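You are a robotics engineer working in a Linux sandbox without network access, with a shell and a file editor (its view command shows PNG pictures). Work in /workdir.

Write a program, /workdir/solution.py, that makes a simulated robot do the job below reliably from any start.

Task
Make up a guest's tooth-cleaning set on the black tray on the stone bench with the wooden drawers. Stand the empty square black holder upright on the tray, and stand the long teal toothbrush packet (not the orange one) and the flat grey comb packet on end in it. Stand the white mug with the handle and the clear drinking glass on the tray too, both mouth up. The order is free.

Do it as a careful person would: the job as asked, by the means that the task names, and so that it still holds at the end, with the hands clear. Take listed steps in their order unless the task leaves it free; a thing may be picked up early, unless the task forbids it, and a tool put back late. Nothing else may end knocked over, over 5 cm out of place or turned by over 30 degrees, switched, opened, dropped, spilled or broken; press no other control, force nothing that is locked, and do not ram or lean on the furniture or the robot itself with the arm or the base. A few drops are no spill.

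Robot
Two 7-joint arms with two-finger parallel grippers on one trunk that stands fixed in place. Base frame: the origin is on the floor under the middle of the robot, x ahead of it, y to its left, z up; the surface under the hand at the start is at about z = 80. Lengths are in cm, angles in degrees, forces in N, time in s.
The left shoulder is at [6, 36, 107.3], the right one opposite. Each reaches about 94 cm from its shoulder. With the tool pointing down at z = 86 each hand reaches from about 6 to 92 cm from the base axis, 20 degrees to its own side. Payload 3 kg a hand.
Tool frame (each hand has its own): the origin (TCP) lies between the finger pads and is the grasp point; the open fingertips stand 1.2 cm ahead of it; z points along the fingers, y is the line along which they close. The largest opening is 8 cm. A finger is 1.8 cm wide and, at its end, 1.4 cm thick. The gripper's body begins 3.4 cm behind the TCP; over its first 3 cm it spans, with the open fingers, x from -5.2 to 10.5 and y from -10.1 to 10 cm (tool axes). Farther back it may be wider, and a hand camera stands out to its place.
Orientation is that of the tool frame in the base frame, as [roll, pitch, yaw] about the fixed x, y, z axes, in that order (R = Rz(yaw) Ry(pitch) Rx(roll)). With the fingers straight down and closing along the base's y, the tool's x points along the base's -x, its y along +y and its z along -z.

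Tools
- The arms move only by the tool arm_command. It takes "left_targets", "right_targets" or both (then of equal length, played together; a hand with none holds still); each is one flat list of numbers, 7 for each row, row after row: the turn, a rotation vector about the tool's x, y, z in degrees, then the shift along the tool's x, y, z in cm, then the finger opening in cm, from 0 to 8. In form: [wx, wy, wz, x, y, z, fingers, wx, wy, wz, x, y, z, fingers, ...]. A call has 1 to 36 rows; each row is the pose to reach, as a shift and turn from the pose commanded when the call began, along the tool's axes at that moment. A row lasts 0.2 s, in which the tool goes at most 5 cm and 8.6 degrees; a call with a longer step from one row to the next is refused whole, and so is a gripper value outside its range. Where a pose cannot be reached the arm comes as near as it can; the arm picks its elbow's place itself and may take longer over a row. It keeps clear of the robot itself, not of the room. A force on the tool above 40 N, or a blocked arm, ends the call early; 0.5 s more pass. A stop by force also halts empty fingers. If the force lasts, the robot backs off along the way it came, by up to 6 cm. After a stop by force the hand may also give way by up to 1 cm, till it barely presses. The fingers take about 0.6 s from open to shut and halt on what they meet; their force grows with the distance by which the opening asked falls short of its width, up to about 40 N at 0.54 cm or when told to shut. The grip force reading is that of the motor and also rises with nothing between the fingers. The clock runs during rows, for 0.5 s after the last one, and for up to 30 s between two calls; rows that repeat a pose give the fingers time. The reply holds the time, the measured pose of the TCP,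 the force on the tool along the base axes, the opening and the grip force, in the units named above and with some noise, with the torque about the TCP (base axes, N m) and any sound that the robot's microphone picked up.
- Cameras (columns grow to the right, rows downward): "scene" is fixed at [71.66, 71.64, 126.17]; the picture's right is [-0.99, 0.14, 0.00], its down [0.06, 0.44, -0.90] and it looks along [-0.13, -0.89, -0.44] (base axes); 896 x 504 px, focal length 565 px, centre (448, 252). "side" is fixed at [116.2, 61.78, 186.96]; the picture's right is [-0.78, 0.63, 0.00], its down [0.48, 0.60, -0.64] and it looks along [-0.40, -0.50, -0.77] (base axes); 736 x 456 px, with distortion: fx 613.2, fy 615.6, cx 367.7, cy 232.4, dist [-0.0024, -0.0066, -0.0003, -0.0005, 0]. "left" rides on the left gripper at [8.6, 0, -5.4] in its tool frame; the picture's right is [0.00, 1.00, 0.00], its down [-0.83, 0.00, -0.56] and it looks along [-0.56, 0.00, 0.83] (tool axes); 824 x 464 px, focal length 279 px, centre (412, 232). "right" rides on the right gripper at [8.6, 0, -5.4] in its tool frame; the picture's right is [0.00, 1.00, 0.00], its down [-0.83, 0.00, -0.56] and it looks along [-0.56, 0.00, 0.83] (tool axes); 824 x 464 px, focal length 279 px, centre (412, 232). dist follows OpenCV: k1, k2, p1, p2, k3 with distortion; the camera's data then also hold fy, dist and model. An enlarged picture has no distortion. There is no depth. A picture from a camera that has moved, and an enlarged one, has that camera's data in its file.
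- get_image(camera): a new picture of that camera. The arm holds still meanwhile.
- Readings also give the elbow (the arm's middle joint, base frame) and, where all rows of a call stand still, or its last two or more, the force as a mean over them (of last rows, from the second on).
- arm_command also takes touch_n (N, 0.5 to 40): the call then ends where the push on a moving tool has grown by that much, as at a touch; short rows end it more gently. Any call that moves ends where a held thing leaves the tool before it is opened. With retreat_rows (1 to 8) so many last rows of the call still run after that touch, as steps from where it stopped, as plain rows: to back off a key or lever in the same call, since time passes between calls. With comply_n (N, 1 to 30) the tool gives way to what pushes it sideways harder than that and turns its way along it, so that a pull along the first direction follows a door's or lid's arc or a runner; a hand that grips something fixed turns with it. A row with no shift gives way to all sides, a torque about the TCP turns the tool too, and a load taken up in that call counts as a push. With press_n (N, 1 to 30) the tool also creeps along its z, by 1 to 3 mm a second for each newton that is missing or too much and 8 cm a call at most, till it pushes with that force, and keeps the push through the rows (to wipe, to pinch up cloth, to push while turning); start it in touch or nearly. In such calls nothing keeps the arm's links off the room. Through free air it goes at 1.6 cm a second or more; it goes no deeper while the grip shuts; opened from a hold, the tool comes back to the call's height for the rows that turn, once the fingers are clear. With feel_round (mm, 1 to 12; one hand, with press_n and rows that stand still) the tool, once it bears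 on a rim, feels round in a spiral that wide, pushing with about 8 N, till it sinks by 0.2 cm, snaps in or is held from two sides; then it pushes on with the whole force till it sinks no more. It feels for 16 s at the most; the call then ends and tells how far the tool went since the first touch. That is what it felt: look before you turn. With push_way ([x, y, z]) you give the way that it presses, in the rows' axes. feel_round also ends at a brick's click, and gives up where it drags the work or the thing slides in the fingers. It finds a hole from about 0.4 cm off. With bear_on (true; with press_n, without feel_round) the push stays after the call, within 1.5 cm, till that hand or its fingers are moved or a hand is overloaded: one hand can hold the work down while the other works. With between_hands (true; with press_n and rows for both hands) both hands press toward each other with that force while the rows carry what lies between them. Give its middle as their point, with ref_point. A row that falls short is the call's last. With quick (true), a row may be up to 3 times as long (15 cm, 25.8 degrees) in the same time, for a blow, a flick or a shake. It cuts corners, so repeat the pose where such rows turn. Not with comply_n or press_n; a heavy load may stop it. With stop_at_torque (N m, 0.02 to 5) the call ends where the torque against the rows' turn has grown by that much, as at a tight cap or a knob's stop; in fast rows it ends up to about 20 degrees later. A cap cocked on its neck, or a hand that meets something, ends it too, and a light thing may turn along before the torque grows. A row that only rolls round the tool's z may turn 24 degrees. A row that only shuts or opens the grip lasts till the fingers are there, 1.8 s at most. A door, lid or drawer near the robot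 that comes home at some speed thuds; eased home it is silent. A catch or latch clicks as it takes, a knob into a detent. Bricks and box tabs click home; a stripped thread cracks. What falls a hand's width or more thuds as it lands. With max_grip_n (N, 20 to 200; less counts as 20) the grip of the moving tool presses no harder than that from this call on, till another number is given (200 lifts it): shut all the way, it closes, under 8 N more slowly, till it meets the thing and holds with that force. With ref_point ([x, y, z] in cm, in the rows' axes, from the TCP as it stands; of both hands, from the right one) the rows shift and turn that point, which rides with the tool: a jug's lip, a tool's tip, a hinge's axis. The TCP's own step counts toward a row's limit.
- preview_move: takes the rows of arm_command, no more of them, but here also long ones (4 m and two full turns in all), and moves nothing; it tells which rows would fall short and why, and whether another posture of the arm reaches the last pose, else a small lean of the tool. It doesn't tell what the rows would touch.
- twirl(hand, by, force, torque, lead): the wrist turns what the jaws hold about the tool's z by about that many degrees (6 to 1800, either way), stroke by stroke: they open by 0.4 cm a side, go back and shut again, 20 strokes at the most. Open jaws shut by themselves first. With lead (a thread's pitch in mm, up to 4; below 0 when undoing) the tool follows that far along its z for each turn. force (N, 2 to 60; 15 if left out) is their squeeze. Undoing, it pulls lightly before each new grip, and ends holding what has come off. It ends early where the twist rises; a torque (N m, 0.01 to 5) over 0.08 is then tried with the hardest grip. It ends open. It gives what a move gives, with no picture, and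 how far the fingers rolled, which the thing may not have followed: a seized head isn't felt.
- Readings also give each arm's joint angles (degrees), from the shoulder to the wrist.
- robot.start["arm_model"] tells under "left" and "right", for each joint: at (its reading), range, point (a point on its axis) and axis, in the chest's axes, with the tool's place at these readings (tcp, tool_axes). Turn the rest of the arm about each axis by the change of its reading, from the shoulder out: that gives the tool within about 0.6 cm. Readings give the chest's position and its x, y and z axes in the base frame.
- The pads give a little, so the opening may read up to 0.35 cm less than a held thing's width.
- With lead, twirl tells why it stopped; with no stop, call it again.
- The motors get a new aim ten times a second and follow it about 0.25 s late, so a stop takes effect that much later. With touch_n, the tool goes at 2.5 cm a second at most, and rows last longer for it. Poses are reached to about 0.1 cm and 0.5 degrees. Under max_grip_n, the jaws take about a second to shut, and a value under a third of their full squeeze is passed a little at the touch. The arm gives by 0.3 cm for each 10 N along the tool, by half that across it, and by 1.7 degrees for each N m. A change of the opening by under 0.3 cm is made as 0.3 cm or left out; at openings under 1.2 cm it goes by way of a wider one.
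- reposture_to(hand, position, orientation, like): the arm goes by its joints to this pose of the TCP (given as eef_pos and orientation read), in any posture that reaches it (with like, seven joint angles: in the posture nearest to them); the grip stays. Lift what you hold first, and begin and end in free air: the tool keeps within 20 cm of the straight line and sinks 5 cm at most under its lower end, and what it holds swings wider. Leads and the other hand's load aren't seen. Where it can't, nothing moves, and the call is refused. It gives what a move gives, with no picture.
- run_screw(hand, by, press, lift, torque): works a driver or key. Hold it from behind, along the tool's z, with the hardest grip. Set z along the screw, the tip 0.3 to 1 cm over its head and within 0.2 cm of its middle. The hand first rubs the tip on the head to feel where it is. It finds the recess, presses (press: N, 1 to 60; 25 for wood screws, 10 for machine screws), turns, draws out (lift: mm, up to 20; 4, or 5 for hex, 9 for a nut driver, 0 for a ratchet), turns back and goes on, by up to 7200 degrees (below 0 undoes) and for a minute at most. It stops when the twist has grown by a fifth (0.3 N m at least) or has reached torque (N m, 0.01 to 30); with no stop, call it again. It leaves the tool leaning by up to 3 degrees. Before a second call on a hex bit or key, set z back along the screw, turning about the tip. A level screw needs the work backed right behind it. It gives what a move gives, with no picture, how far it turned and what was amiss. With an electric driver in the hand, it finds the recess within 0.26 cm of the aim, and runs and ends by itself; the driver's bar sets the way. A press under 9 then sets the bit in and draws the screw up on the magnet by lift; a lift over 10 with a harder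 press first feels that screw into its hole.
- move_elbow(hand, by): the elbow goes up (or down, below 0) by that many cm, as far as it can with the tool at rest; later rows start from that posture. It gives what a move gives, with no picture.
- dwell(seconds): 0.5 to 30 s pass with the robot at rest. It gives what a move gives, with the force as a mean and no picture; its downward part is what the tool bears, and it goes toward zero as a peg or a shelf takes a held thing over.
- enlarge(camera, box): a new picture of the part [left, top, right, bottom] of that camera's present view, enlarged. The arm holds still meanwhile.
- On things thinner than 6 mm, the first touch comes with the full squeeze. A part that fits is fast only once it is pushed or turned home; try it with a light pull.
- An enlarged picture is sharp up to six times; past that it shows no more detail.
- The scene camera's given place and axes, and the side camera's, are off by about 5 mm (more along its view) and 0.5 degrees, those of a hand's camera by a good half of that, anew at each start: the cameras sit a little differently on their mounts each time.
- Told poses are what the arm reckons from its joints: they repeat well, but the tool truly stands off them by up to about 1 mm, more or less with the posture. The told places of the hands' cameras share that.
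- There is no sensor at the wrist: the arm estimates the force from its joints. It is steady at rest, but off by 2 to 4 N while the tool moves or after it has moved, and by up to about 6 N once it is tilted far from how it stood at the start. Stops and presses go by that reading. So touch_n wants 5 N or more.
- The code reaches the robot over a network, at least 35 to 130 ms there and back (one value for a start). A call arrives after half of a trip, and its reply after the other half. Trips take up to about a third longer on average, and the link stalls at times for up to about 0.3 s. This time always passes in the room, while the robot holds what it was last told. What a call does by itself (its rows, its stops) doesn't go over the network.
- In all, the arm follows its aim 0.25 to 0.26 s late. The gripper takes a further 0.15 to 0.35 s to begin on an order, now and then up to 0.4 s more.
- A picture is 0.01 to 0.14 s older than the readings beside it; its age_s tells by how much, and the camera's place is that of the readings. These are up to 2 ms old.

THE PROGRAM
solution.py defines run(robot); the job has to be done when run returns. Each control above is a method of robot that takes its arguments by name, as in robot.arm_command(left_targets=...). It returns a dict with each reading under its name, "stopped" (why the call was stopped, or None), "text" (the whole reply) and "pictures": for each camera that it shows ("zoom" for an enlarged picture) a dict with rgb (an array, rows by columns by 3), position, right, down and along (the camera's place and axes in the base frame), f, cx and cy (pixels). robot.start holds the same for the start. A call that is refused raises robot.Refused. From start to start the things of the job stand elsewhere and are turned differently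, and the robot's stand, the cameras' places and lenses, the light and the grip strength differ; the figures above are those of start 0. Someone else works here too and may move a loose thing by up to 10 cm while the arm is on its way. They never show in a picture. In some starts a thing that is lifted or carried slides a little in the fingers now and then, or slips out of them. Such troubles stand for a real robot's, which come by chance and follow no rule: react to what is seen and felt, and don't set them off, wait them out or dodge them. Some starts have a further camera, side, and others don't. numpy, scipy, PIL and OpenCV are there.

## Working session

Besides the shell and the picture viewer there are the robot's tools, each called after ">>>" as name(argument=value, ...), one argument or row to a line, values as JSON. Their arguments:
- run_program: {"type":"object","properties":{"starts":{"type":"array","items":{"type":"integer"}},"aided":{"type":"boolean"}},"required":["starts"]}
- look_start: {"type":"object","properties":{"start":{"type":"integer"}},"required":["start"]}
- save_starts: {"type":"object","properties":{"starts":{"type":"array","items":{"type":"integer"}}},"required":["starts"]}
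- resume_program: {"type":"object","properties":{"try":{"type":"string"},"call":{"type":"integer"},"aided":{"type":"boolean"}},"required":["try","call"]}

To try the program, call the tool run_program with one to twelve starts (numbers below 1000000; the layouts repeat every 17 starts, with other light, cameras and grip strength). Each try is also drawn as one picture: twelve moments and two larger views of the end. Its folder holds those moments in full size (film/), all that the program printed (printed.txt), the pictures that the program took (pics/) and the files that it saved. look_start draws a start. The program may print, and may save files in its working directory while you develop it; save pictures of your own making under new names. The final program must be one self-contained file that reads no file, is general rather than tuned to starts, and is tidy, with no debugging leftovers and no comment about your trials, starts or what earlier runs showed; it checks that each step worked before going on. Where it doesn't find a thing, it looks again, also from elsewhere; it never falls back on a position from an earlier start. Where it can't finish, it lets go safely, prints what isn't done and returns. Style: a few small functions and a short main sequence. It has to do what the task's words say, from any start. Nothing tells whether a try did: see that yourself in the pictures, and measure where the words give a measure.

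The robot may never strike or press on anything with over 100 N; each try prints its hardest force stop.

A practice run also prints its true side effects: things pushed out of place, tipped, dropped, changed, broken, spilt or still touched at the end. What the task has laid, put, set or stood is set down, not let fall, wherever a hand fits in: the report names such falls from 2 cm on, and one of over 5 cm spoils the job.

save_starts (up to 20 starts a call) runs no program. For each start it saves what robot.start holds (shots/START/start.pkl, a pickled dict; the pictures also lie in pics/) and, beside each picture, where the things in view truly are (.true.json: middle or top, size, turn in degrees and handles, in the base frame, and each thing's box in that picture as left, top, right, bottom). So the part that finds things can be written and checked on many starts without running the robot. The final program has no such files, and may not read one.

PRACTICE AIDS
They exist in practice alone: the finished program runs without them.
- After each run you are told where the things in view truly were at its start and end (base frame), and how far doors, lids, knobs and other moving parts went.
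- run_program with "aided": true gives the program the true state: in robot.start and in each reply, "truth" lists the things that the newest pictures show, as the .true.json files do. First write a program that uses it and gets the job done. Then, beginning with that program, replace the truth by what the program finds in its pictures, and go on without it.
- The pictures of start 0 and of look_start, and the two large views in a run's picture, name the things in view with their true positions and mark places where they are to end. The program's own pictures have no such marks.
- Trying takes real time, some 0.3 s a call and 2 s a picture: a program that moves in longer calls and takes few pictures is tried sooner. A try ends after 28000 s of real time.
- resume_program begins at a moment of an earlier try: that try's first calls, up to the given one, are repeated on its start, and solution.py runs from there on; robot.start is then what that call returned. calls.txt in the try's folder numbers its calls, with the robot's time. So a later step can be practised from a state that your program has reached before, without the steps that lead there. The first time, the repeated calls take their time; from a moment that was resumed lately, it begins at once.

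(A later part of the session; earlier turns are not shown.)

>>> run_program(
  starts=[2000,2001,2002,2003,2004,2005,2006,2007,2008,2009,2010,2011],
  aided=false,
)

```text
start 2000: the program ran to its end; ended at 317 s after 139 calls; force stops 0; side effects: none; picture: runs/023_start2000/film.png
truly, at the start (base frame, cm): amenity holder middle [76.0, 8.0, 84.8], turned -180.0 degrees; amenity tray top [65.3, -48.7, 80.3], turned -109.0 degrees; toothbrush packet middle [68.6, 24.9, 80.7], turned -88.0 degrees; spare amenity holder top [76.0, 8.0, 80.4], turned -180.0 degrees; comb packet middle [65.0, 16.0, 80.3], turned -90.0 degrees; tooth mug middle [71.4, -8.4, 84.7], turned -100.0 degrees; tumbler middle [57.9, 1.6, 84.6], turned 12.0 degrees; amenity tray middle [65.3, -48.7, 80.9], turned -109.0 degrees; shower cap packet middle [88.0, 30.5, 80.5]; toothbrush packet middle [94.0, 17.0, 80.7], turned -88.0 degrees; spare soap pump middle [103.5, 9.1, 98.4], slid to -0.0 (shut 0.0, open 1.3); pump collar middle [104.0, 9.0, 88.5], turned -85.0 degrees
truly, at the end (base frame, cm): amenity holder middle [58.6, -43.9, 85.2], turned 170.0 degrees; amenity tray top [65.3, -48.7, 80.3], turned -109.0 degrees; toothbrush packet middle [57.9, -46.7, 92.2], turned -10.0 degrees; spare amenity holder top [58.6, -43.9, 80.8], turned 170.0 degrees; comb packet middle [59.1, -40.8, 90.3], turned -10.0 degrees; tooth mug middle [74.2, -49.2, 85.1], turned -97.0 degrees; tumbler middle [64.0, -52.1, 85.0], turned 15.0 degrees; amenity tray middle [65.3, -48.7, 80.9], turned -109.0 degrees
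truly, parts that move: spare soap pump slides from 0 (shut) to 13 (open) mm: -0 at the start, -0 to -0 on the way, -0 at the end; cup drawer slides from 0 (shut) to 380 (open) mm: 0 at the start, 0 to 0 on the way, 0 at the end; comb drawer slides from 0 (shut) to 380 (open) mm: 0 at the start, 0 to 0 on the way, 0 at the end; dental kit drawer slides from 0 (shut) to 380 (open) mm: 0 at the start, 0 to 0 on the way, 0 at the end; tissue drawer slides from 0 (shut) to 380 (open) mm: 0 at the start, 0 to 0 on the way, 0 at the end
The set is made up.

start 2001: the program ran to its end; ended at 551 s after 227 calls; force stops 0; side effects: tumbler tipped; cup was pushed out of place; picture: runs/023_start2001/film.png
truly, at the start (base frame, cm): amenity holder middle [76.0, 13.0, 84.8], turned 180.0 degrees; amenity tray top [66.3, -33.4, 80.3], turned -103.0 degrees; toothbrush packet middle [64.5, 26.7, 80.7], turned -91.0 degrees; comb packet middle [65.0, 21.0, 80.3], turned -90.0 degrees; tooth mug middle [74.2, 1.0, 84.7], turned 180.0 degrees; tumbler middle [70.9, -11.8, 84.6], turned -1.0 degrees; amenity tray middle [66.3, -33.4, 80.9], turned -103.0 degrees; shower cap packet middle [88.0, 35.5, 80.5]; toothbrush packet middle [94.0, 22.0, 80.7], turned -88.0 degrees; spare soap pump middle [103.5, 14.1, 98.4], slid to -0.0 (shut 0.0, open 1.3); green-banded cup's bag middle [90.0, -1.0, 84.8]; green-banded cup middle [90.0, -1.0, 84.2], turned 100.0 degrees; pump collar middle [104.0, 14.0, 88.5], turned -85.0 degrees; cup drawer middle [73.6, 8.0, 66.5], slid to 0.0 (shut 0.0, open 38.0); hand wash bottle middle [104.0, 14.0, 87.5], turned -85.0 degrees
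truly, at the end (base frame, cm): amenity holder middle [59.2, -29.1, 85.2], turned -180.0 degrees; amenity tray top [66.2, -33.8, 80.3], turned -104.0 degrees; toothbrush packet middle [59.1, -32.0, 92.2], turned 0.0 degrees; spare amenity holder top [59.2, -29.1, 80.8], turned -180.0 degrees; comb packet middle [59.1, -25.9, 90.3], turned 0.0 degrees; tooth mug middle [73.0, -33.0, 85.1], turned -172.0 degrees; tumbler middle [95.1, -10.1, 83.7], turned 53.0 degrees; amenity tray middle [66.2, -33.8, 80.9], turned -104.0 degrees
truly, parts that move: spare soap pump slides from 0 (shut) to 13 (open) mm: -0 at the start, -0 to -0 on the way, -0 at the end; cup drawer slides from 0 (shut) to 380 (open) mm: 0 at the start, 0 to 0 on the way, 0 at the end; comb drawer slides from 0 (shut) to 380 (open) mm: 0 at the start, 0 to 0 on the way, 0 at the end; dental kit drawer slides from 0 (shut) to 380 (open) mm: 0 at the start, 0 to 0 on the way, 0 at the end; tissue drawer slides from 0 (shut) to 380 (open) mm: 0 at the start, 0 to 0 on the way, 0 at the end
Not done: mug

start 2002: the program ran to its end; ended at 357 s after 156 calls; force stops 0; side effects: none; picture: runs/023_start2002/film.png
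truly, at the start (base frame, cm): amenity holder middle [76.0, 3.0, 84.8], turned 180.0 degrees; amenity tray top [69.4, -48.3, 80.3], turned 64.0 degrees; toothbrush packet middle [68.0, 19.0, 80.7], turned -90.0 degrees; comb packet middle [65.0, 11.0, 80.3], turned -90.0 degrees; tooth mug middle [74.2, -9.0, 84.7], turned 180.0 degrees; tumbler middle [59.3, -3.0, 84.6], turned -62.0 degrees; shower cap packet middle [88.0, 25.5, 80.5]; toothbrush packet middle [94.0, 12.0, 80.7], turned -88.0 degrees; cup drawer middle [73.6, -2.0, 66.5], slid to 0.0 (shut 0.0, open 38.0); green-banded cup's bag middle [90.0, -11.0, 84.8]; green-banded cup middle [90.0, -11.0, 84.2], turned 100.0 degrees
truly, at the end (base frame, cm): amenity holder middle [63.5, -42.1, 85.2], turned -140.0 degrees; amenity tray top [69.4, -48.3, 80.3], turned 64.0 degrees; toothbrush packet middle [64.8, -44.7, 92.2], turned 40.0 degrees; spare amenity holder top [63.5, -42.1, 80.8], turned -140.0 degrees; comb packet middle [61.4, -39.7, 90.3], turned 39.0 degrees; tooth mug middle [76.7, -48.8, 85.1], turned 163.0 degrees; tumbler middle [67.7, -51.3, 85.0], turned -64.0 degrees; amenity tray middle [69.4, -48.3, 80.9], turned 64.0 degrees
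truly, parts that move: cup drawer slides from 0 (shut) to 380 (open) mm: 0 at the start, 0 to 0 on the way, 0 at the end; comb drawer slides from 0 (shut) to 380 (open) mm: 0 at the start, 0 to 0 on the way, 0 at the end; spare soap pump slides from 0 (shut) to 13 (open) mm: -0 at the start, -0 to -0 on the way, -0 at the end; dental kit drawer slides from 0 (shut) to 380 (open) mm: 0 at the start, 0 to 0 on the way, 0 at the end; tissue drawer slides from 0 (shut) to 380 (open) mm: 0 at the start, 0 to 0 on the way, 0 at the end
The set is made up.

start 2003: the program ran to its end; ended at 434 s after 201 calls; force stops 0; side effects: none; picture: runs/023_start2003/film.png
truly, at the start (base frame, cm): amenity holder middle [76.0, 13.0, 84.8], turned 180.0 degrees; amenity tray top [65.2, -27.2, 80.3], turned -162.0 degrees; toothbrush packet middle [68.0, 29.0, 80.7], turned -90.0 degrees; spare amenity holder top [76.0, 13.0, 80.4], turned 180.0 degrees; comb packet middle [65.0, 21.0, 80.3], turned -90.0 degrees; tooth mug middle [72.9, -0.2, 84.7], turned -77.0 degrees; tumbler middle [59.1, -2.8, 84.6], turned 84.0 degrees; amenity tray middle [65.2, -27.2, 80.9], turned -162.0 degrees; shower cap packet middle [88.0, 35.5, 80.5]; toothbrush packet middle [94.0, 22.0, 80.7], turned -88.0 degrees; green-banded cup's bag middle [90.0, -1.0, 84.8]; green-banded cup middle [90.0, -1.0, 84.2], turned 100.0 degrees; cup drawer middle [73.6, 8.0, 66.5], slid to 0.0 (shut 0.0, open 38.0); comb drawer middle [73.6, -34.2, 66.5], slid to 0.0 (shut 0.0, open 38.0); blue-banded cup's bag middle [89.0, -13.1, 84.8]; blue-banded cup middle [89.0, -13.0, 84.2], turned 30.0 degrees
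truly, at the end (base frame, cm): amenity holder middle [59.7, -20.7, 85.2], turned -150.0 degrees; amenity tray top [65.2, -27.2, 80.3], turned -162.0 degrees; toothbrush packet middle [61.0, -23.3, 92.2], turned 30.0 degrees; spare amenity holder top [59.7, -20.7, 80.8], turned -150.0 degrees; comb packet middle [58.2, -17.9, 90.3], turned 30.0 degrees; tooth mug middle [69.0, -28.1, 85.1], turned -71.0 degrees; tumbler middle [64.4, -36.8, 85.0], turned 84.0 degrees; amenity tray middle [65.2, -27.2, 80.9], turned -162.0 degrees
truly, parts that move: cup drawer slides from 0 (shut) to 380 (open) mm: 0 at the start, 0 to 0 on the way, 0 at the end; comb drawer slides from 0 (shut) to 380 (open) mm: 0 at the start, 0 to 0 on the way, 0 at the end; spare soap pump slides from 0 (shut) to 13 (open) mm: -0 at the start, -0 to -0 on the way, -0 at the end; dental kit drawer slides from 0 (shut) to 380 (open) mm: 0 at the start, 0 to 0 on the way, 0 at the end; tissue drawer slides from 0 (shut) to 380 (open) mm: 0 at the start, 0 to 0 on the way, 0 at the end
The set is made up.

start 2004: the program ran to its end; ended at 396 s after 178 calls; force stops 0; side effects: none; picture: runs/023_start2004/film.png
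truly, at the start (base frame, cm): amenity holder middle [81.0, 13.0, 84.8], turned 180.0 degrees; amenity tray top [76.7, -34.2, 80.3], turned 111.0 degrees; toothbrush packet middle [73.0, 29.0, 80.7], turned -90.0 degrees; spare amenity holder top [81.0, 13.0, 80.4], turned 180.0 degrees; comb packet middle [66.5, 21.1, 80.3], turned -85.0 degrees; tooth mug middle [79.2, 1.0, 84.7], turned 180.0 degrees; tumbler middle [64.3, 3.5, 84.6], turned -42.0 degrees; amenity tray middle [76.7, -34.2, 80.9], turned 111.0 degrees; blue-banded cup's bag middle [94.0, -13.1, 84.8]; blue-banded cup middle [94.0, -13.0, 84.2], turned 30.0 degrees; shower cap packet middle [93.0, 35.5, 80.5]
truly, at the end (base frame, cm): amenity holder middle [67.7, -34.7, 85.2], turned -150.0 degrees; amenity tray top [76.7, -34.2, 80.3], turned 111.0 degrees; toothbrush packet middle [68.6, -37.5, 92.2], turned -150.0 degrees; spare amenity holder top [67.7, -34.7, 80.8], turned -150.0 degrees; comb packet middle [65.7, -32.2, 90.3], turned 31.0 degrees; tooth mug middle [81.1, -28.6, 85.1], turned -178.0 degrees; tumbler middle [77.8, -38.5, 85.0], turned -38.0 degrees; amenity tray middle [76.7, -34.2, 80.9], turned 111.0 degrees
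truly, parts that move: comb drawer slides from 0 (shut) to 380 (open) mm: 0 at the start, 0 to 0 on the way, 0 at the end; cup drawer slides from 0 (shut) to 380 (open) mm: 0 at the start, 0 to 0 on the way, 0 at the end; spare soap pump slides from 0 (shut) to 13 (open) mm: -0 at the start, -0 to -0 on the way, -0 at the end; dental kit drawer slides from 0 (shut) to 380 (open) mm: 0 at the start, 0 to 0 on the way, 0 at the end; tissue drawer slides from 0 (shut) to 380 (open) mm: 0 at the start, 0 to 0 on the way, 0 at the end
The set is made up.

start 2005: the program ran to its end; ended at 323 s after 140 calls; force stops 0; side effects: none; picture: runs/023_start2005/film.png
truly, at the start (base frame, cm): amenity holder middle [76.0, 3.0, 84.8], turned -180.0 degrees; amenity tray top [71.8, -47.7, 80.3], turned -117.0 degrees; toothbrush packet middle [68.0, 19.0, 80.7], turned -90.0 degrees; spare amenity holder top [76.0, 3.0, 80.4], turned -180.0 degrees; comb packet middle [65.0, 11.0, 80.3], turned -90.0 degrees; tooth mug middle [74.2, -9.0, 84.7], turned 180.0 degrees; tumbler middle [61.3, 0.8, 84.6], turned 104.0 degrees; amenity tray middle [71.8, -47.7, 80.9], turned -117.0 degrees; shower cap packet middle [88.0, 25.5, 80.5]; toothbrush packet middle [94.0, 12.0, 80.7], turned -88.0 degrees; comb drawer middle [73.6, -44.1, 66.5], slid to 0.0 (shut 0.0, open 38.0)
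truly, at the end (base frame, cm): amenity holder middle [65.9, -41.2, 85.2], turned -141.0 degrees; amenity tray top [71.8, -47.7, 80.3], turned -117.0 degrees; toothbrush packet middle [67.7, -43.5, 92.2], turned 39.0 degrees; spare amenity holder top [65.9, -41.2, 80.8], turned -141.0 degrees; comb packet middle [63.7, -38.9, 90.3], turned 40.0 degrees; tooth mug middle [79.3, -48.1, 85.1], turned 161.0 degrees; tumbler middle [69.9, -51.5, 85.0], turned 103.0 degrees; amenity tray middle [71.8, -47.7, 80.9], turned -117.0 degrees
truly, parts that move: comb drawer slides from 0 (shut) to 380 (open) mm: 0 at the start, 0 to 0 on the way, 0 at the end; cup drawer slides from 0 (shut) to 380 (open) mm: 0 at the start, 0 to 0 on the way, 0 at the end; spare soap pump slides from 0 (shut) to 13 (open) mm: -0 at the start, -0 to -0 on the way, -0 at the end; dental kit drawer slides from 0 (shut) to 380 (open) mm: 0 at the start, 0 to 0 on the way, 0 at the end; tissue drawer slides from 0 (shut) to 380 (open) mm: 0 at the start, 0 to 0 on the way, 0 at the end
The set is made up.

start 2006: the program ran to its end; ended at 380 s after 167 calls; force stops 0; side effects: none; picture: runs/023_start2006/film.png
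truly, at the start (base frame, cm): amenity holder middle [81.0, 8.0, 84.8], turned -180.0 degrees; amenity tray top [76.3, -47.1, 80.3], turned -41.0 degrees; toothbrush packet middle [73.0, 24.0, 80.7], turned -90.0 degrees; spare amenity holder top [81.0, 8.0, 80.4], turned -180.0 degrees; comb packet middle [70.0, 16.0, 80.3], turned -90.0 degrees; tooth mug middle [80.4, -12.4, 84.7], turned 15.0 degrees; tumbler middle [62.8, -2.3, 84.6], turned 54.0 degrees; shower cap packet middle [93.0, 30.5, 80.5]
truly, at the end (base frame, cm): amenity holder middle [79.4, -39.0, 85.2], turned 139.0 degrees; amenity tray top [76.3, -47.1, 80.3], turned -41.0 degrees; toothbrush packet middle [81.4, -41.0, 92.2], turned -131.0 degrees; spare amenity holder top [79.4, -39.0, 80.8], turned 139.0 degrees; comb packet middle [76.8, -36.6, 90.3], turned 49.0 degrees; tooth mug middle [69.1, -50.0, 85.1], turned 60.0 degrees; tumbler middle [79.0, -50.1, 85.0], turned 51.0 degrees; amenity tray middle [76.3, -47.1, 80.9], turned -41.0 degrees
truly, parts that move: spare soap pump slides from 0 (shut) to 13 (open) mm: -0 at the start, -0 to -0 on the way, -0 at the end; comb drawer slides from 0 (shut) to 380 (open) mm: 0 at the start, 0 to 0 on the way, 0 at the end; cup drawer slides from 0 (shut) to 380 (open) mm: 0 at the start, 0 to 0 on the way, 0 at the end; dental kit drawer slides from 0 (shut) to 380 (open) mm: 0 at the start, 0 to 0 on the way, 0 at the end; tissue drawer slides from 0 (shut) to 380 (open) mm: 0 at the start, 0 to 0 on the way, 0 at the end
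The set is made up.

start 2007: the program ran to its end; ended at 381 s after 160 calls; force stops 0; side effects: none; picture: runs/023_start2007/film.png
truly, at the start (base frame, cm): amenity holder middle [76.0, 13.0, 84.8], turned -180.0 degrees; amenity tray top [74.3, -38.3, 80.3], turned -68.0 degrees; toothbrush packet middle [68.0, 29.0, 80.7], turned -90.0 degrees; spare amenity holder top [76.0, 13.0, 80.4], turned -180.0 degrees; comb packet middle [65.0, 21.0, 80.3], turned -90.0 degrees; tooth mug middle [71.6, -9.6, 84.7], turned 4.0 degrees; tumbler middle [61.2, 7.0, 84.6], turned -151.0 degrees; amenity tray middle [74.3, -38.3, 80.9], turned -68.0 degrees; shower cap packet middle [88.0, 35.5, 80.5]; toothbrush packet middle [94.0, 22.0, 80.7], turned -88.0 degrees; spare soap pump middle [103.5, 14.1, 98.4], slid to -0.0 (shut 0.0, open 1.3); green-banded cup's bag middle [90.0, -0.9, 84.8]; green-banded cup middle [90.0, -1.0, 84.2], turned 100.0 degrees; pump collar middle [104.0, 14.0, 88.5], turned -85.0 degrees
truly, at the end (base frame, cm): amenity holder middle [65.5, -38.6, 85.2], turned -150.0 degrees; amenity tray top [74.3, -38.3, 80.3], turned -68.0 degrees; toothbrush packet middle [66.5, -41.3, 92.2], turned -150.0 degrees; spare amenity holder top [65.5, -38.6, 80.8], turned -150.0 degrees; comb packet middle [63.7, -36.0, 90.3], turned 30.0 degrees; tooth mug middle [81.9, -33.5, 85.1], turned -40.0 degrees; tumbler middle [75.4, -42.4, 85.0], turned -147.0 degrees; amenity tray middle [74.3, -38.3, 80.9], turned -68.0 degrees
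truly, parts that move: spare soap pump slides from 0 (shut) to 13 (open) mm: -0 at the start, -0 to -0 on the way, -0 at the end; comb drawer slides from 0 (shut) to 380 (open) mm: 0 at the start, 0 to 0 on the way, 0 at the end; cup drawer slides from 0 (shut) to 380 (open) mm: 0 at the start, 0 to 0 on the way, 0 at the end; dental kit drawer slides from 0 (shut) to 380 (open) mm: 0 at the start, 0 to 0 on the way, 0 at the end; tissue drawer slides from 0 (shut) to 380 (open) mm: 0 at the start, 0 to 0 on the way, 0 at the end
The set is made up.

start 2008: the program ran to its end; ended at 305 s after 136 calls; force stops 0; side effects: none; picture: runs/023_start2008/film.png
truly, at the start (base frame, cm): amenity holder middle [76.0, 3.0, 84.8], turned 180.0 degrees; amenity tray top [64.7, -28.7, 80.3], turned 84.0 degrees; toothbrush packet middle [68.0, 19.0, 80.7], turned -90.0 degrees; comb packet middle [65.0, 13.5, 80.3], turned 89.0 degrees; tooth mug middle [74.2, -9.0, 84.7], turned 180.0 degrees; tumbler middle [61.6, 0.4, 84.6], turned 72.0 degrees; amenity tray middle [64.7, -28.7, 80.9], turned 84.0 degrees; blue-banded cup's bag middle [89.0, -23.1, 84.8]; blue-banded cup middle [89.0, -23.0, 84.2], turned 30.0 degrees
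truly, at the end (base frame, cm): amenity holder middle [57.3, -25.0, 85.2], turned -171.0 degrees; amenity tray top [64.7, -28.7, 80.3], turned 84.0 degrees; toothbrush packet middle [57.3, -27.9, 92.2], turned 9.0 degrees; spare amenity holder top [57.3, -25.0, 80.8], turned -171.0 degrees; comb packet middle [56.7, -21.9, 90.3], turned -171.0 degrees; tooth mug middle [71.7, -26.5, 85.1], turned -176.0 degrees; tumbler middle [64.2, -32.8, 85.0], turned 74.0 degrees; amenity tray middle [64.7, -28.7, 80.9], turned 84.0 degrees
truly, parts that move: cup drawer slides from 0 (shut) to 380 (open) mm: 0 at the start, 0 to 0 on the way, 0 at the end; spare soap pump slides from 0 (shut) to 13 (open) mm: -0 at the start, -0 to -0 on the way, -0 at the end; comb drawer slides from 0 (shut) to 380 (open) mm: 0 at the start, 0 to 0 on the way, 0 at the end; dental kit drawer slides from 0 (shut) to 380 (open) mm: 0 at the start, 0 to 0 on the way, 0 at the end; tissue drawer slides from 0 (shut) to 380 (open) mm: 0 at the start, 0 to 0 on the way, 0 at the end
The set is made up.

start 2009: the program ran to its end; ended at 408 s after 183 calls; force stops 1, the hardest at 40 N; side effects: none; picture: runs/023_start2009/film.png
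truly, at the start (base frame, cm): amenity holder middle [76.0, 13.0, 84.8], turned 180.0 degrees; amenity tray top [72.2, -33.5, 80.3], turned 109.0 degrees; toothbrush packet middle [68.0, 29.0, 80.7], turned -90.0 degrees; spare amenity holder top [76.0, 13.0, 80.4], turned 180.0 degrees; comb packet middle [65.0, 21.0, 80.3], turned -90.0 degrees; tooth mug middle [72.4, -4.1, 84.7], turned -50.0 degrees; tumbler middle [57.9, -0.5, 84.6], turned -2.0 degrees; amenity tray middle [72.2, -33.5, 80.9], turned 109.0 degrees; blue-banded cup's bag middle [89.0, -13.1, 84.8]; blue-banded cup middle [89.0, -13.0, 84.2], turned 30.0 degrees; comb drawer middle [73.6, -34.2, 66.5], slid to 0.0 (shut 0.0, open 38.0); green-banded cup middle [90.0, -1.0, 84.2], turned 100.0 degrees; green-banded cup's bag middle [90.0, -1.0, 84.8]
truly, at the end (base frame, cm): amenity holder middle [63.4, -32.6, 85.2], turned -150.0 degrees; amenity tray top [72.2, -33.5, 80.3], turned 109.0 degrees; toothbrush packet middle [64.9, -35.0, 92.2], turned 30.0 degrees; spare amenity holder top [63.4, -32.6, 80.8], turned -150.0 degrees; comb packet middle [61.9, -29.9, 90.3], turned 29.0 degrees; tooth mug middle [80.2, -28.3, 85.1], turned -48.0 degrees; tumbler middle [73.1, -36.3, 85.0], turned -10.0 degrees; amenity tray middle [72.2, -33.5, 80.9], turned 109.0 degrees
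truly, parts that move: comb drawer slides from 0 (shut) to 380 (open) mm: 0 at the start, 0 to 0 on the way, 0 at the end; cup drawer slides from 0 (shut) to 380 (open) mm: 0 at the start, 0 to 0 on the way, 0 at the end; spare soap pump slides from 0 (shut) to 13 (open) mm: -0 at the start, -0 to -0 on the way, -0 at the end; dental kit drawer slides from 0 (shut) to 380 (open) mm: 0 at the start, 0 to 0 on the way, 0 at the end; tissue drawer slides from 0 (shut) to 380 (open) mm: 0 at the start, 0 to 0 on the way, 0 at the end
The set is made up.

start 2010: the program ran to its end; ended at 400 s after 173 calls; force stops 0; side effects: none; picture: runs/023_start2010/film.png
truly, at the start (base frame, cm): amenity holder middle [76.0, 13.0, 84.8], turned 180.0 degrees; amenity tray top [67.6, -31.9, 80.3], turned -81.0 degrees; toothbrush packet middle [68.0, 29.0, 80.7], turned -90.0 degrees; spare amenity holder top [76.0, 13.0, 80.4], turned 180.0 degrees; comb packet middle [65.0, 21.0, 80.3], turned -90.0 degrees; tooth mug middle [60.5, -5.5, 84.7], turned -118.0 degrees; tumbler middle [57.7, 8.5, 84.6], turned -38.0 degrees; amenity tray middle [67.6, -31.9, 80.9], turned -81.0 degrees; shower cap packet middle [88.0, 35.5, 80.5]
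truly, at the end (base frame, cm): amenity holder middle [59.3, -29.6, 85.2], turned -160.0 degrees; amenity tray top [67.6, -31.9, 80.3], turned -81.0 degrees; toothbrush packet middle [59.7, -32.6, 92.2], turned 20.0 degrees; spare amenity holder top [59.3, -29.6, 80.8], turned -160.0 degrees; comb packet middle [58.3, -26.7, 90.3], turned 20.0 degrees; tooth mug middle [75.3, -28.3, 85.1], turned -94.0 degrees; tumbler middle [68.2, -35.6, 85.0], turned -37.0 degrees; amenity tray middle [67.6, -31.9, 80.9], turned -81.0 degrees
truly, parts that move: cup drawer slides from 0 (shut) to 380 (open) mm: 0 at the start, 0 to 0 on the way, 0 at the end; comb drawer slides from 0 (shut) to 380 (open) mm: 0 at the start, 0 to 0 on the way, 0 at the end; spare soap pump slides from 0 (shut) to 13 (open) mm: -0 at the start, -0 to -0 on the way, -0 at the end; dental kit drawer slides from 0 (shut) to 380 (open) mm: 0 at the start, 0 to 0 on the way, 0 at the end; tissue drawer slides from 0 (shut) to 380 (open) mm: 0 at the start, 0 to 0 on the way, 0 at the end
The set is made up.

start 2011: the program ran to its end; ended at 319 s after 136 calls; force stops 0; side effects: none; picture: runs/023_start2011/film.png
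truly, at the start (base frame, cm): amenity holder middle [76.0, 3.0, 84.8], turned -180.0 degrees; amenity tray top [69.4, -55.9, 80.3], turned -73.0 degrees; toothbrush packet middle [68.0, 19.0, 80.7], turned -90.0 degrees; spare amenity holder top [76.0, 3.0, 80.4], turned -180.0 degrees; comb packet middle [65.0, 11.0, 80.3], turned -90.0 degrees; tooth mug middle [58.9, -19.0, 84.7], turned 168.0 degrees; tumbler middle [57.1, 2.1, 84.6], turned 111.0 degrees; amenity tray middle [69.4, -55.9, 80.9], turned -73.0 degrees; comb drawer middle [73.6, -44.1, 66.5], slid to 0.0 (shut 0.0, open 38.0)
truly, at the end (base frame, cm): amenity holder middle [61.0, -55.5, 85.2], turned -151.0 degrees; amenity tray top [69.4, -55.9, 80.3], turned -73.0 degrees; toothbrush packet middle [62.0, -58.2, 92.2], turned 29.0 degrees; spare amenity holder top [61.0, -55.5, 80.8], turned -151.0 degrees; comb packet middle [59.0, -53.0, 90.3], turned 29.0 degrees; tooth mug middle [74.7, -50.1, 85.1], turned 173.0 degrees; tumbler middle [70.3, -59.7, 85.0], turned 104.0 degrees; amenity tray middle [69.4, -55.9, 80.9], turned -73.0 degrees
truly, parts that move: comb drawer slides from 0 (shut) to 380 (open) mm: 0 at the start, 0 to 0 on the way, 0 at the end; cup drawer slides from 0 (shut) to 380 (open) mm: 0 at the start, 0 to 0 on the way, 0 at the end; spare soap pump slides from 0 (shut) to 13 (open) mm: -0 at the start, -0 to -0 on the way, -0 at the end; dental kit drawer slides from 0 (shut) to 380 (open) mm: 0 at the start, 0 to 0 on the way, 0 at the end; tissue drawer slides from 0 (shut) to 380 (open) mm: 0 at the start, 0 to 0 on the way, 0 at the end
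The set is made up.
```

```bash
cd /workdir; ls; ls runs | tail -30; wc -l solution.py; ls runs/023_start2001 runs/023_start2001/film
```

```text
dev
pics
runs
shots
solution.py
start0
021_start155
021_start156
021_start157
021_start158
021_start159
021_start160
022_start158
022_start161
022_start162
022_start163
022_start164
022_start165
022_start166
022_start167
022_start168
022_start169
022_start170
022_start171
023_start2000
023_start2001
023_start2002
023_start2003
023_start2004
023_start2005
023_start2006
023_start2007
023_start2008
023_start2009
023_start2010
023_start2011
973 solution.py
runs/023_start2001:
calls.txt
film
film.png
pics
printed.txt
solution.py

runs/023_start2001/film:
00_0s.png
01_32s.png
02_49s.png
03_80s.png
04_116s.png
05_151s.png
06_193s.png
07_255s.png
08_301s.png
09_390s.png
10_462s.png
11_551s.png
```

```bash
cd /workdir; cat solution.py | sed -n 1,330p
```

```text
"""Make up a tooth-cleaning set: holder, mug and glass on the tray, two packets on end in the holder.

The robot looks over the bench with a hand's camera, takes one step and looks again, until nothing is left to do.
Things are found by fitting their outlines to the pictures. Vessels are pinched by the wall and carried low;
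packets are taken by one end, swung upright and lowered into the holder.

A hand's pose is (x, y, z, yaw, tilt): fingers down, tilted towards the heading `yaw`.
A thing's place is (x, y, z, yaw, ahead, left): its middle, its heading and how it leans from there.
Lengths are in cm and angles in degrees, in the base frame.
"""
from collections import Counter, namedtuple
from itertools import combinations, islice, product

import cv2
import numpy as np
from scipy import ndimage
from scipy.spatial.transform import Rotation

BENCH = 80.0
TRAY_FLOOR = 0.4
SIZE = {  # length, width, height
    'tray': (30.0, 20.0, 1.8), 'holder': (8.4, 7.5, 9.7), 'mug': (8.1, 8.1, 9.5),
    'glass': (7.9, 7.9, 9.2), 'toothbrush': (22.8, 4.7, 1.4), 'comb': (19.0, 3.6, 0.6)}
WALL = {'holder': 0.4, 'mug': 0.5, 'glass': 0.25}
CUPS, VESSELS, PACKETS = ('mug', 'glass'), ('mug', 'glass', 'holder'), ('toothbrush', 'comb')
HANDLE_REACH = 7.8
COLOUR = {  # log brightness, green over red and blue over green, relative to the bench; and the tolerances
    'tray': ((-2.0, -0.03, 0), (1.0, 0.3, 0.3)), 'holder': ((-3.0, 0, 0.1), (1.3, 1, 1)),
    'toothbrush': ((-0.5, 0.6, 0.2), (1.5, 0.4, 0.2)), 'comb': ((-0.6, 0.08, 0), (1.0, 0.06, 0.15)),
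    'mug': ((-0.2, 0, 0), (1.2, 0.15, 0.2)), 'bench': ((0, -0.02, -0.02), (0.7, 0.12, 0.16))}
SLOTS = np.array([(8.1, -3.2), (0.0, 3.6), (-8.5, -3.6)])  # on the tray; the holder takes the first

SHOULDER = {'left': np.array([6, 36, 107.3]), 'right': np.array([6, -36, 107.3])}
TWIST = {'left': (-160, 100), 'right': (-100, 160)}
PARK = {'left': (28, 44, 110, 0, 0), 'right': (50, -38, 114, 0, 0)}
STATIONS = (  # for the right hand's camera: a round of the bench, and a second one if something is missing
    [(58, 8, 112, 0, -5), (71, -10, 112, -60, 0), (60, -16, 113, 0, -5), (60, -42, 113, 0, -5), (76, -32, 112, 70, 0)],
    [(66, -44, 113, 110, 0), (72, -26, 112, 0, 0), (66, -4, 112, 45, 0), (52, 12, 114, -30, 0)])
WRIST = 20.7  # behind the TCP
SAFE_Z = 110.0  # an empty hand travels this high
CARRY_HEIGHTS = (4.3, 12.0)  # of a thing's underside: over the tray's rim, or else over the vessels too
PINCH_OPENING = 3.0
END_GRIP, END_TILT = 2.5, 14.0  # how far from its end and how slanted a packet is taken to stand it up
END_AHEAD = {'toothbrush': 0.6, 'comb': 1.3}  # how far ahead of the TCP it then lies
WALL_GAP, WALL_LEAN = 0.5, 2.0  # a packet is let go this near to the holder's wall and leaning towards it
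MOST_STEPS = 20
BLURS = (6, 6, 2.5, 2.5, 1, 1, 1)  # pixels, from a coarse to a fine look
FOUND = 0.18  # the least match at which a thing counts as seen
HEAD_START = 0.07
Model = namedtuple('Model', 'outline core colour')
RNG = np.random.default_rng(0)


# ---------------------------------------------------------------- geometry

def wrap(angle, period=360):
    return (angle + period / 2) % period - period / 2


def heading(yaw):
    return np.stack([np.cos(np.radians(yaw)), np.sin(np.radians(yaw))], -1)


def turned(xy, yaw):
    (x, y), (c, s) = parts(xy), parts(heading(yaw))
    return columns(c * x - s * y, s * x + c * y)


def grid(*ranges):
    return np.stack(np.meshgrid(*ranges, indexing='ij'), -1).reshape(-1, len(ranges)).astype(float)


def columns(*values):
    return np.stack(np.broadcast_arrays(*values), -1).astype(float)


def parts(vectors):
    return np.moveaxis(vectors, -1, 0)


def norm(vectors):
    return np.linalg.norm(vectors, axis=-1)


def axes(pose):
    """Rotation matrices of hand poses or of things' places."""
    pose = np.asarray(pose, float)
    angles = pose[..., [3, 5, 4]] * (1, -1, 1) if pose.shape[-1] == 6 else columns(pose[..., 3], 0, 180 - pose[..., 4])
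    return Rotation.from_euler('ZXY', angles.reshape(-1, 3), degrees=True).as_matrix().reshape(*angles.shape, 3)


def to_base(pose, points):
    return np.asarray(points) @ np.swapaxes(axes(pose), -1, -2) + np.asarray(pose)[..., None, :3]


def raised(pose, dz):
    pose = np.array(pose, float)
    pose[..., 2] += dz
    return pose


def spun(place, by):
    """The place turned about the thing's own upright."""
    return columns(*parts(place[..., :3]), place[..., 3] + by, *parts(turned(place[..., 4:], -by)))


def lean(place, yaw):
    """How far the thing leans towards that heading."""
    return turned(place[..., 4:], place[..., 3] - yaw)[..., 0]


def carried(pose, start, goal):
    """The hand's pose once the thing that it holds has gone from one place to another."""
    held_at = ((pose[..., :3] - start[:3]) @ axes(start))[..., None, :]
    yaw = pose[..., 3] + goal[..., 3] - start[3]
    tilt = pose[..., 4] + lean(start, pose[..., 3]) - lean(goal, yaw)
    return columns(*parts(to_base(goal, held_at)[..., 0, :]), yaw, tilt)


def sampled(way, count):
    """Points along the legs of one or many ways."""
    share = np.linspace(0, 1, count)[:, None]
    points = way[..., :-1, None, :] * (1 - share) + way[..., 1:, None, :] * share
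    return points.reshape(*way.shape[:-2], -1, way.shape[-1])


def lines(starts, ends, count):
    return sampled(np.stack(np.broadcast_arrays(starts, ends), -2), count)


def resting(name, x, y, yaw, floor=0.0):
    return columns(x, y, BENCH + floor + SIZE[name][2] / 2, yaw, 0, 0)


def footprint(name):
    """Points round the thing's underside, in its own frame."""
    length, width, height = SIZE[name]
    if name in CUPS:
        xy = length / 2 * heading(np.arange(0, 360, 30))
        xy = np.vstack([xy, [[HANDLE_REACH, 0]]]) if name == 'mug' else xy
    else:
        xy = grid(np.linspace(-length / 2, length / 2, int(length / 4) + 1), [-width / 2, 0, width / 2])
    return columns(*xy.T, -height / 2)


def hand_points(opening=None):
    """Points on the front of the gripper's body and its camera, or with an opening on the fingertips."""
    if opening is not None:
        sides = opening / 2 + np.array([0, 1.4])
        return grid([-0.9, 0.9], np.r_[sides, -sides], [1.2])
    return np.vstack([grid(np.linspace(-5.2, 5.2, 4), np.linspace(-10, 10, 7), [-3.4]),
                      grid([8, 10.5], [-2.5, 2.5], [-3.4])])


def spare_reach(side, poses):
    """How much farther the arm could stretch; negative also where the wrist cannot turn that far."""
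    along_tool = axes(poses)[..., 2]
    flange = poses[..., :3] - WRIST * along_tool - SHOULDER[side]
    along = (flange * along_tool).sum(-1)
    stretch = np.hypot(along, np.sqrt(norm(flange) ** 2 - along ** 2) - 8.8)
    twist = poses[..., 3] - np.degrees(np.arctan2(flange[..., 1], flange[..., 0]))
    return np.minimum(70.5 - stretch, np.minimum(twist - TWIST[side][0], TWIST[side][1] - twist))


# ---------------------------------------------------------------- one arm

class Hand:
    def __init__(self, robot, side):
        self.robot, self.side, self.opening, self.pose = robot, side, 8.0, np.zeros(5)
        self.home_joints = robot.start[side + '_joint angles']
        self.read(robot.start)
        self.camera_shift = camera_shift(self, robot.start['pictures'][side])

    def look(self):
        return View(self.robot.get_image(camera=self.side)['pictures'][self.side], self, self.camera_shift)

    def holding(self):
        return self.opening == 0 and self.width > 0.1

    def read(self, reply):
        self.axes = Rotation.from_euler('xyz', reply[self.side + '_orientation'], degrees=True).as_matrix()
        yaw = np.degrees(np.arctan2(-self.axes[0, 1], self.axes[1, 1]))
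        tilt = np.degrees(np.arctan2(-self.axes[2, 0], -self.axes[2, 2]))
        self.pose = np.r_[reply[self.side + '_eef_pos'], self.pose[3] + wrap(yaw - self.pose[3]), tilt]
        self.width, self.stopped = reply[self.side + '_grip_width'], reply['stopped']

    def command(self, rows, **options):
        self.read(self.robot.arm_command(**{self.side + '_targets': np.ravel(rows).tolist()}, **options))

    def move(self, *way, step=4.0, turn=7.0, **options):
        """Go through the poses in straight lines; true if the hand got to the last one."""
        poses = [self.pose]
        for goal in np.array(way, float):
            change = goal - poses[-1]
            count = int(max(norm(change[:3]) / step, norm(change[3:]) / turn)) + 1
            poses += list(np.linspace(poses[-1], goal, count + 1)[1:])
        poses = np.array(poses[1:])
        while len(poses):
            count = int(np.cumprod(norm(poses[:36, 3:] - self.pose[3:]) < 150).sum())
            now, poses = poses[:count], poses[count:]
            turns = Rotation.from_matrix(self.axes.T @ axes(now)).as_rotvec(degrees=True)
            shifts = (now[:, :3] - self.pose[:3]) @ self.axes
            self.command(np.c_[turns, shifts, np.full(count, self.opening)], **options)
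            miss = self.pose - now[-1]
            if self.stopped or norm(miss[:3]) > 0.7 or norm(miss[3:]) > 1.5:
                return False
        return True

    def travel(self, pose):
        """Go up, across and down, drawing the hand in where the arm is too short at that height."""
        pose = np.array(pose, float)
        way = np.array([self.pose, pose])
        way[:, 2] = np.maximum(way[:, 2], SAFE_Z)
        way = sampled(way, 4)
        inward = SHOULDER[self.side][:2] - way[:, :2]
        way[:, :2] += inward / norm(inward)[:, None] * np.clip(-1.2 * spare_reach(self.side, way), 0, 12)[:, None]
        return self.move(*way, pose)

    def lower(self, pose, step=0.25):
        """Feel the way down to the pose; returns how far above it the hand came to rest."""
        for touch in (6, 8, 8):
            before = self.pose[2]
            self.move(pose, step=step, touch_n=touch)
            if self.pose[2] - pose[2] < 0.6 or before - self.pose[2] < 0.35:
                break
        return self.pose[2] - pose[2]

    def grip(self, opening):
        self.opening = opening
        self.command([0, 0, 0, 0, 0, 0, opening])

    def let_go(self, opening):
        self.grip(opening)
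        self.move(raised(self.pose, 4), step=1.5)

    def park(self):
        if norm(self.pose - PARK[self.side]) > 2 and not self.travel(PARK[self.side]):
            self.read(self.robot.reposture_to(hand=self.side, position=list(PARK[self.side][:3]),
                                              orientation=[180, 0, 180], like=self.home_joints))
            self.pose[3] = wrap(self.pose[3])



# ---------------------------------------------------------------- seeing

def edge(start, end, count, seen_from=(0, 0, 0), radius=0.0):
    """Samples of a straight edge, or of a tube's outline: point, direction, the side it shows on, radius."""
    points = np.linspace(start, end, 2 * count + 1)[1::2]
    return [(*point, *np.subtract(end, start), *seen_from, radius) for point in points]


def cup_outline(name):
    top, rim, foot = SIZE[name][2] / 2, (SIZE[name][0] - WALL[name]) / 2, SIZE[name][0] / 2 - 0.3
    rows = []
    for side, (c, s) in product((1, -1), heading(np.arange(0, 360, 20))):
        rows += [(rim * c, rim * s, top, -s, c, 0, 0, 0, 0, side * WALL[name] * 0.45)]
        rows += [(foot * c, foot * s, 0.4 - top, -s, c, 0, *np.array([c, s, 0]) * (name == 'mug'), 0)] * (side > 0)
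    for side in (1, -1):
        rows += edge((0, 0, -top), (0, 0, 0), 4, radius=side * (foot + 0.1))
        rows += edge((0, 0, 0), (0, 0, top), 4, radius=side * (foot + 0.25))
        for c, s in heading(np.arange(-100, 101, 25)) if name == 'mug' else []:
            x, z = 5.3 + 1.85 * c, 0.8 + 2.6 * s
            rows += [(x, 0, z, -1.85 * s, 0, 2.6 * c, top - z, 0, x - rim, side * 0.62)]
    return rows


def box_outline(name):
    length, width, height = SIZE[name]
    top = 0 if name in PACKETS else height / 2
    width = width - 0.45 if name == 'toothbrush' else width
    corners, rows = np.array([(1, -1), (1, 1), (-1, 1), (-1, -1)]) * (length / 2, width / 2), []
    for a, b in zip(corners, np.roll(corners, -1, 0)):
        rows += edge((*a, top), (*b, top), 12 if name == 'tray' else 8)
        if name == 'tray':
            for inset, z, count, side in (0.3, 0.2 - top, 12, a + b), (0.5, TRAY_FLOOR - top, 4, -a - b):
                rows += edge((*a - inset * np.sign(a), z), (*b - inset * np.sign(b), z), count, seen_from=(*side, 0))
        if name == 'holder':
            rows += edge((*a, 0.25 - top), (*b, 0.25 - top), 4, seen_from=(*(a + b), 0))
            rows += edge((*a, -top), (*a, top), 4, seen_from=(*a, 4))
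    return rows


def pads_outline():
    """The open fingers' black pads, in the tool frame."""
    corners = np.array([(0.87, 4.25, 0.89), (0.87, 5.02, 0.89), (0.87, 5.02, -0.6),
                        (0.87, 4.9, -0.6), (-0.87, 4.9, -0.64), (-0.87, 4.2, -0.64)])
    return [row for side, i in product((1, -1), (0, 1, 3, 4)) for row in edge(*corners[i:i + 2] * (1, side, 1), 8)]


def model(name, standing=False):
    """A thing's outline, points inside it and its colour; of a standing packet the part above the holder."""
    outline = np.array(cup_outline(name) if name in CUPS else box_outline(name))
    outline[:, 3:6] /= norm(outline[:, 3:6])[:, None]
    core = grid(np.linspace(-0.42, 0.42, 5), [-0.25, 0.25], [-0.25, 0.25]) * SIZE[name]
    if not standing:
        return Model(outline, core, COLOUR.get(name))
    rim, (colour, tolerance) = SIZE['holder'][2] - SIZE[name][0] / 2, COLOUR[name]
    return Model(outline[outline[:, 0] > rim], core[core[:, 0] > rim], (colour, np.maximum(tolerance, 0.16)))


def edge_maps(tone):
    """For each blur a complex picture: the edges' doubled directions, faint edges as strong as bold ones."""
    slope = ((cv2.Sobel(tone, -1, 1, 0) + 1j * cv2.Sobel(tone, -1, 0, 1)) ** 2).sum(-1)
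    strength = abs(slope) + 1e-9
    crest = cv2.morphologyEx(strength, cv2.MORPH_TOPHAT, np.ones((7, 7)))
    edges = slope / strength * crest / (cv2.dilate(strength, np.ones((5, 5))) + 6 * np.median(strength))
    return {blur: ndimage.gaussian_filter(edges, blur) * np.hypot(1, blur) for blur in set(BLURS)}


class View:
    """A picture of a hand's camera, as edge directions and as colours relative to the bench's."""

    def __init__(self, picture, hand, shift=(0, 0, 0)):
        self.origin = picture['position'] + hand.axes @ shift
        self.axes = np.array([picture[key] for key in ('right', 'down', 'along')]).T
        self.focal, self.centre = picture['f'], picture['cx'] + 1j * picture['cy']
        tone = cv2.GaussianBlur(np.log(picture['rgb'].astype(np.float32) + 8), (0, 0), 0.8)
        self.open = self.clear_of(hand, tone.shape[:2])
        self.edges, self.colours = edge_maps(tone), self.colours_of(tone)

    def clear_of(self, hand, shape):
        """The part of the picture that the gripper does not hide."""
        mask = np.zeros(shape, np.uint8)
        mask[1:int(self.centre.imag + 0.75 * self.focal), 1:-1] = 1
        finger = np.vstack([grid([-1.0, 1.0], [-0.1, 1.5], [1.1]), grid([-1.4, 1.4], [0.6, 3.2], [-3.4])])
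        for side in (1, -1):
            corners = self.project(to_base(hand.pose, (finger + (0, hand.width / 2, 0)) * (1, side, 1)))
            cv2.fillConvexPoly(mask, cv2.convexHull(columns(corners.real, corners.imag).astype(np.int32)), 0)
        return mask
```

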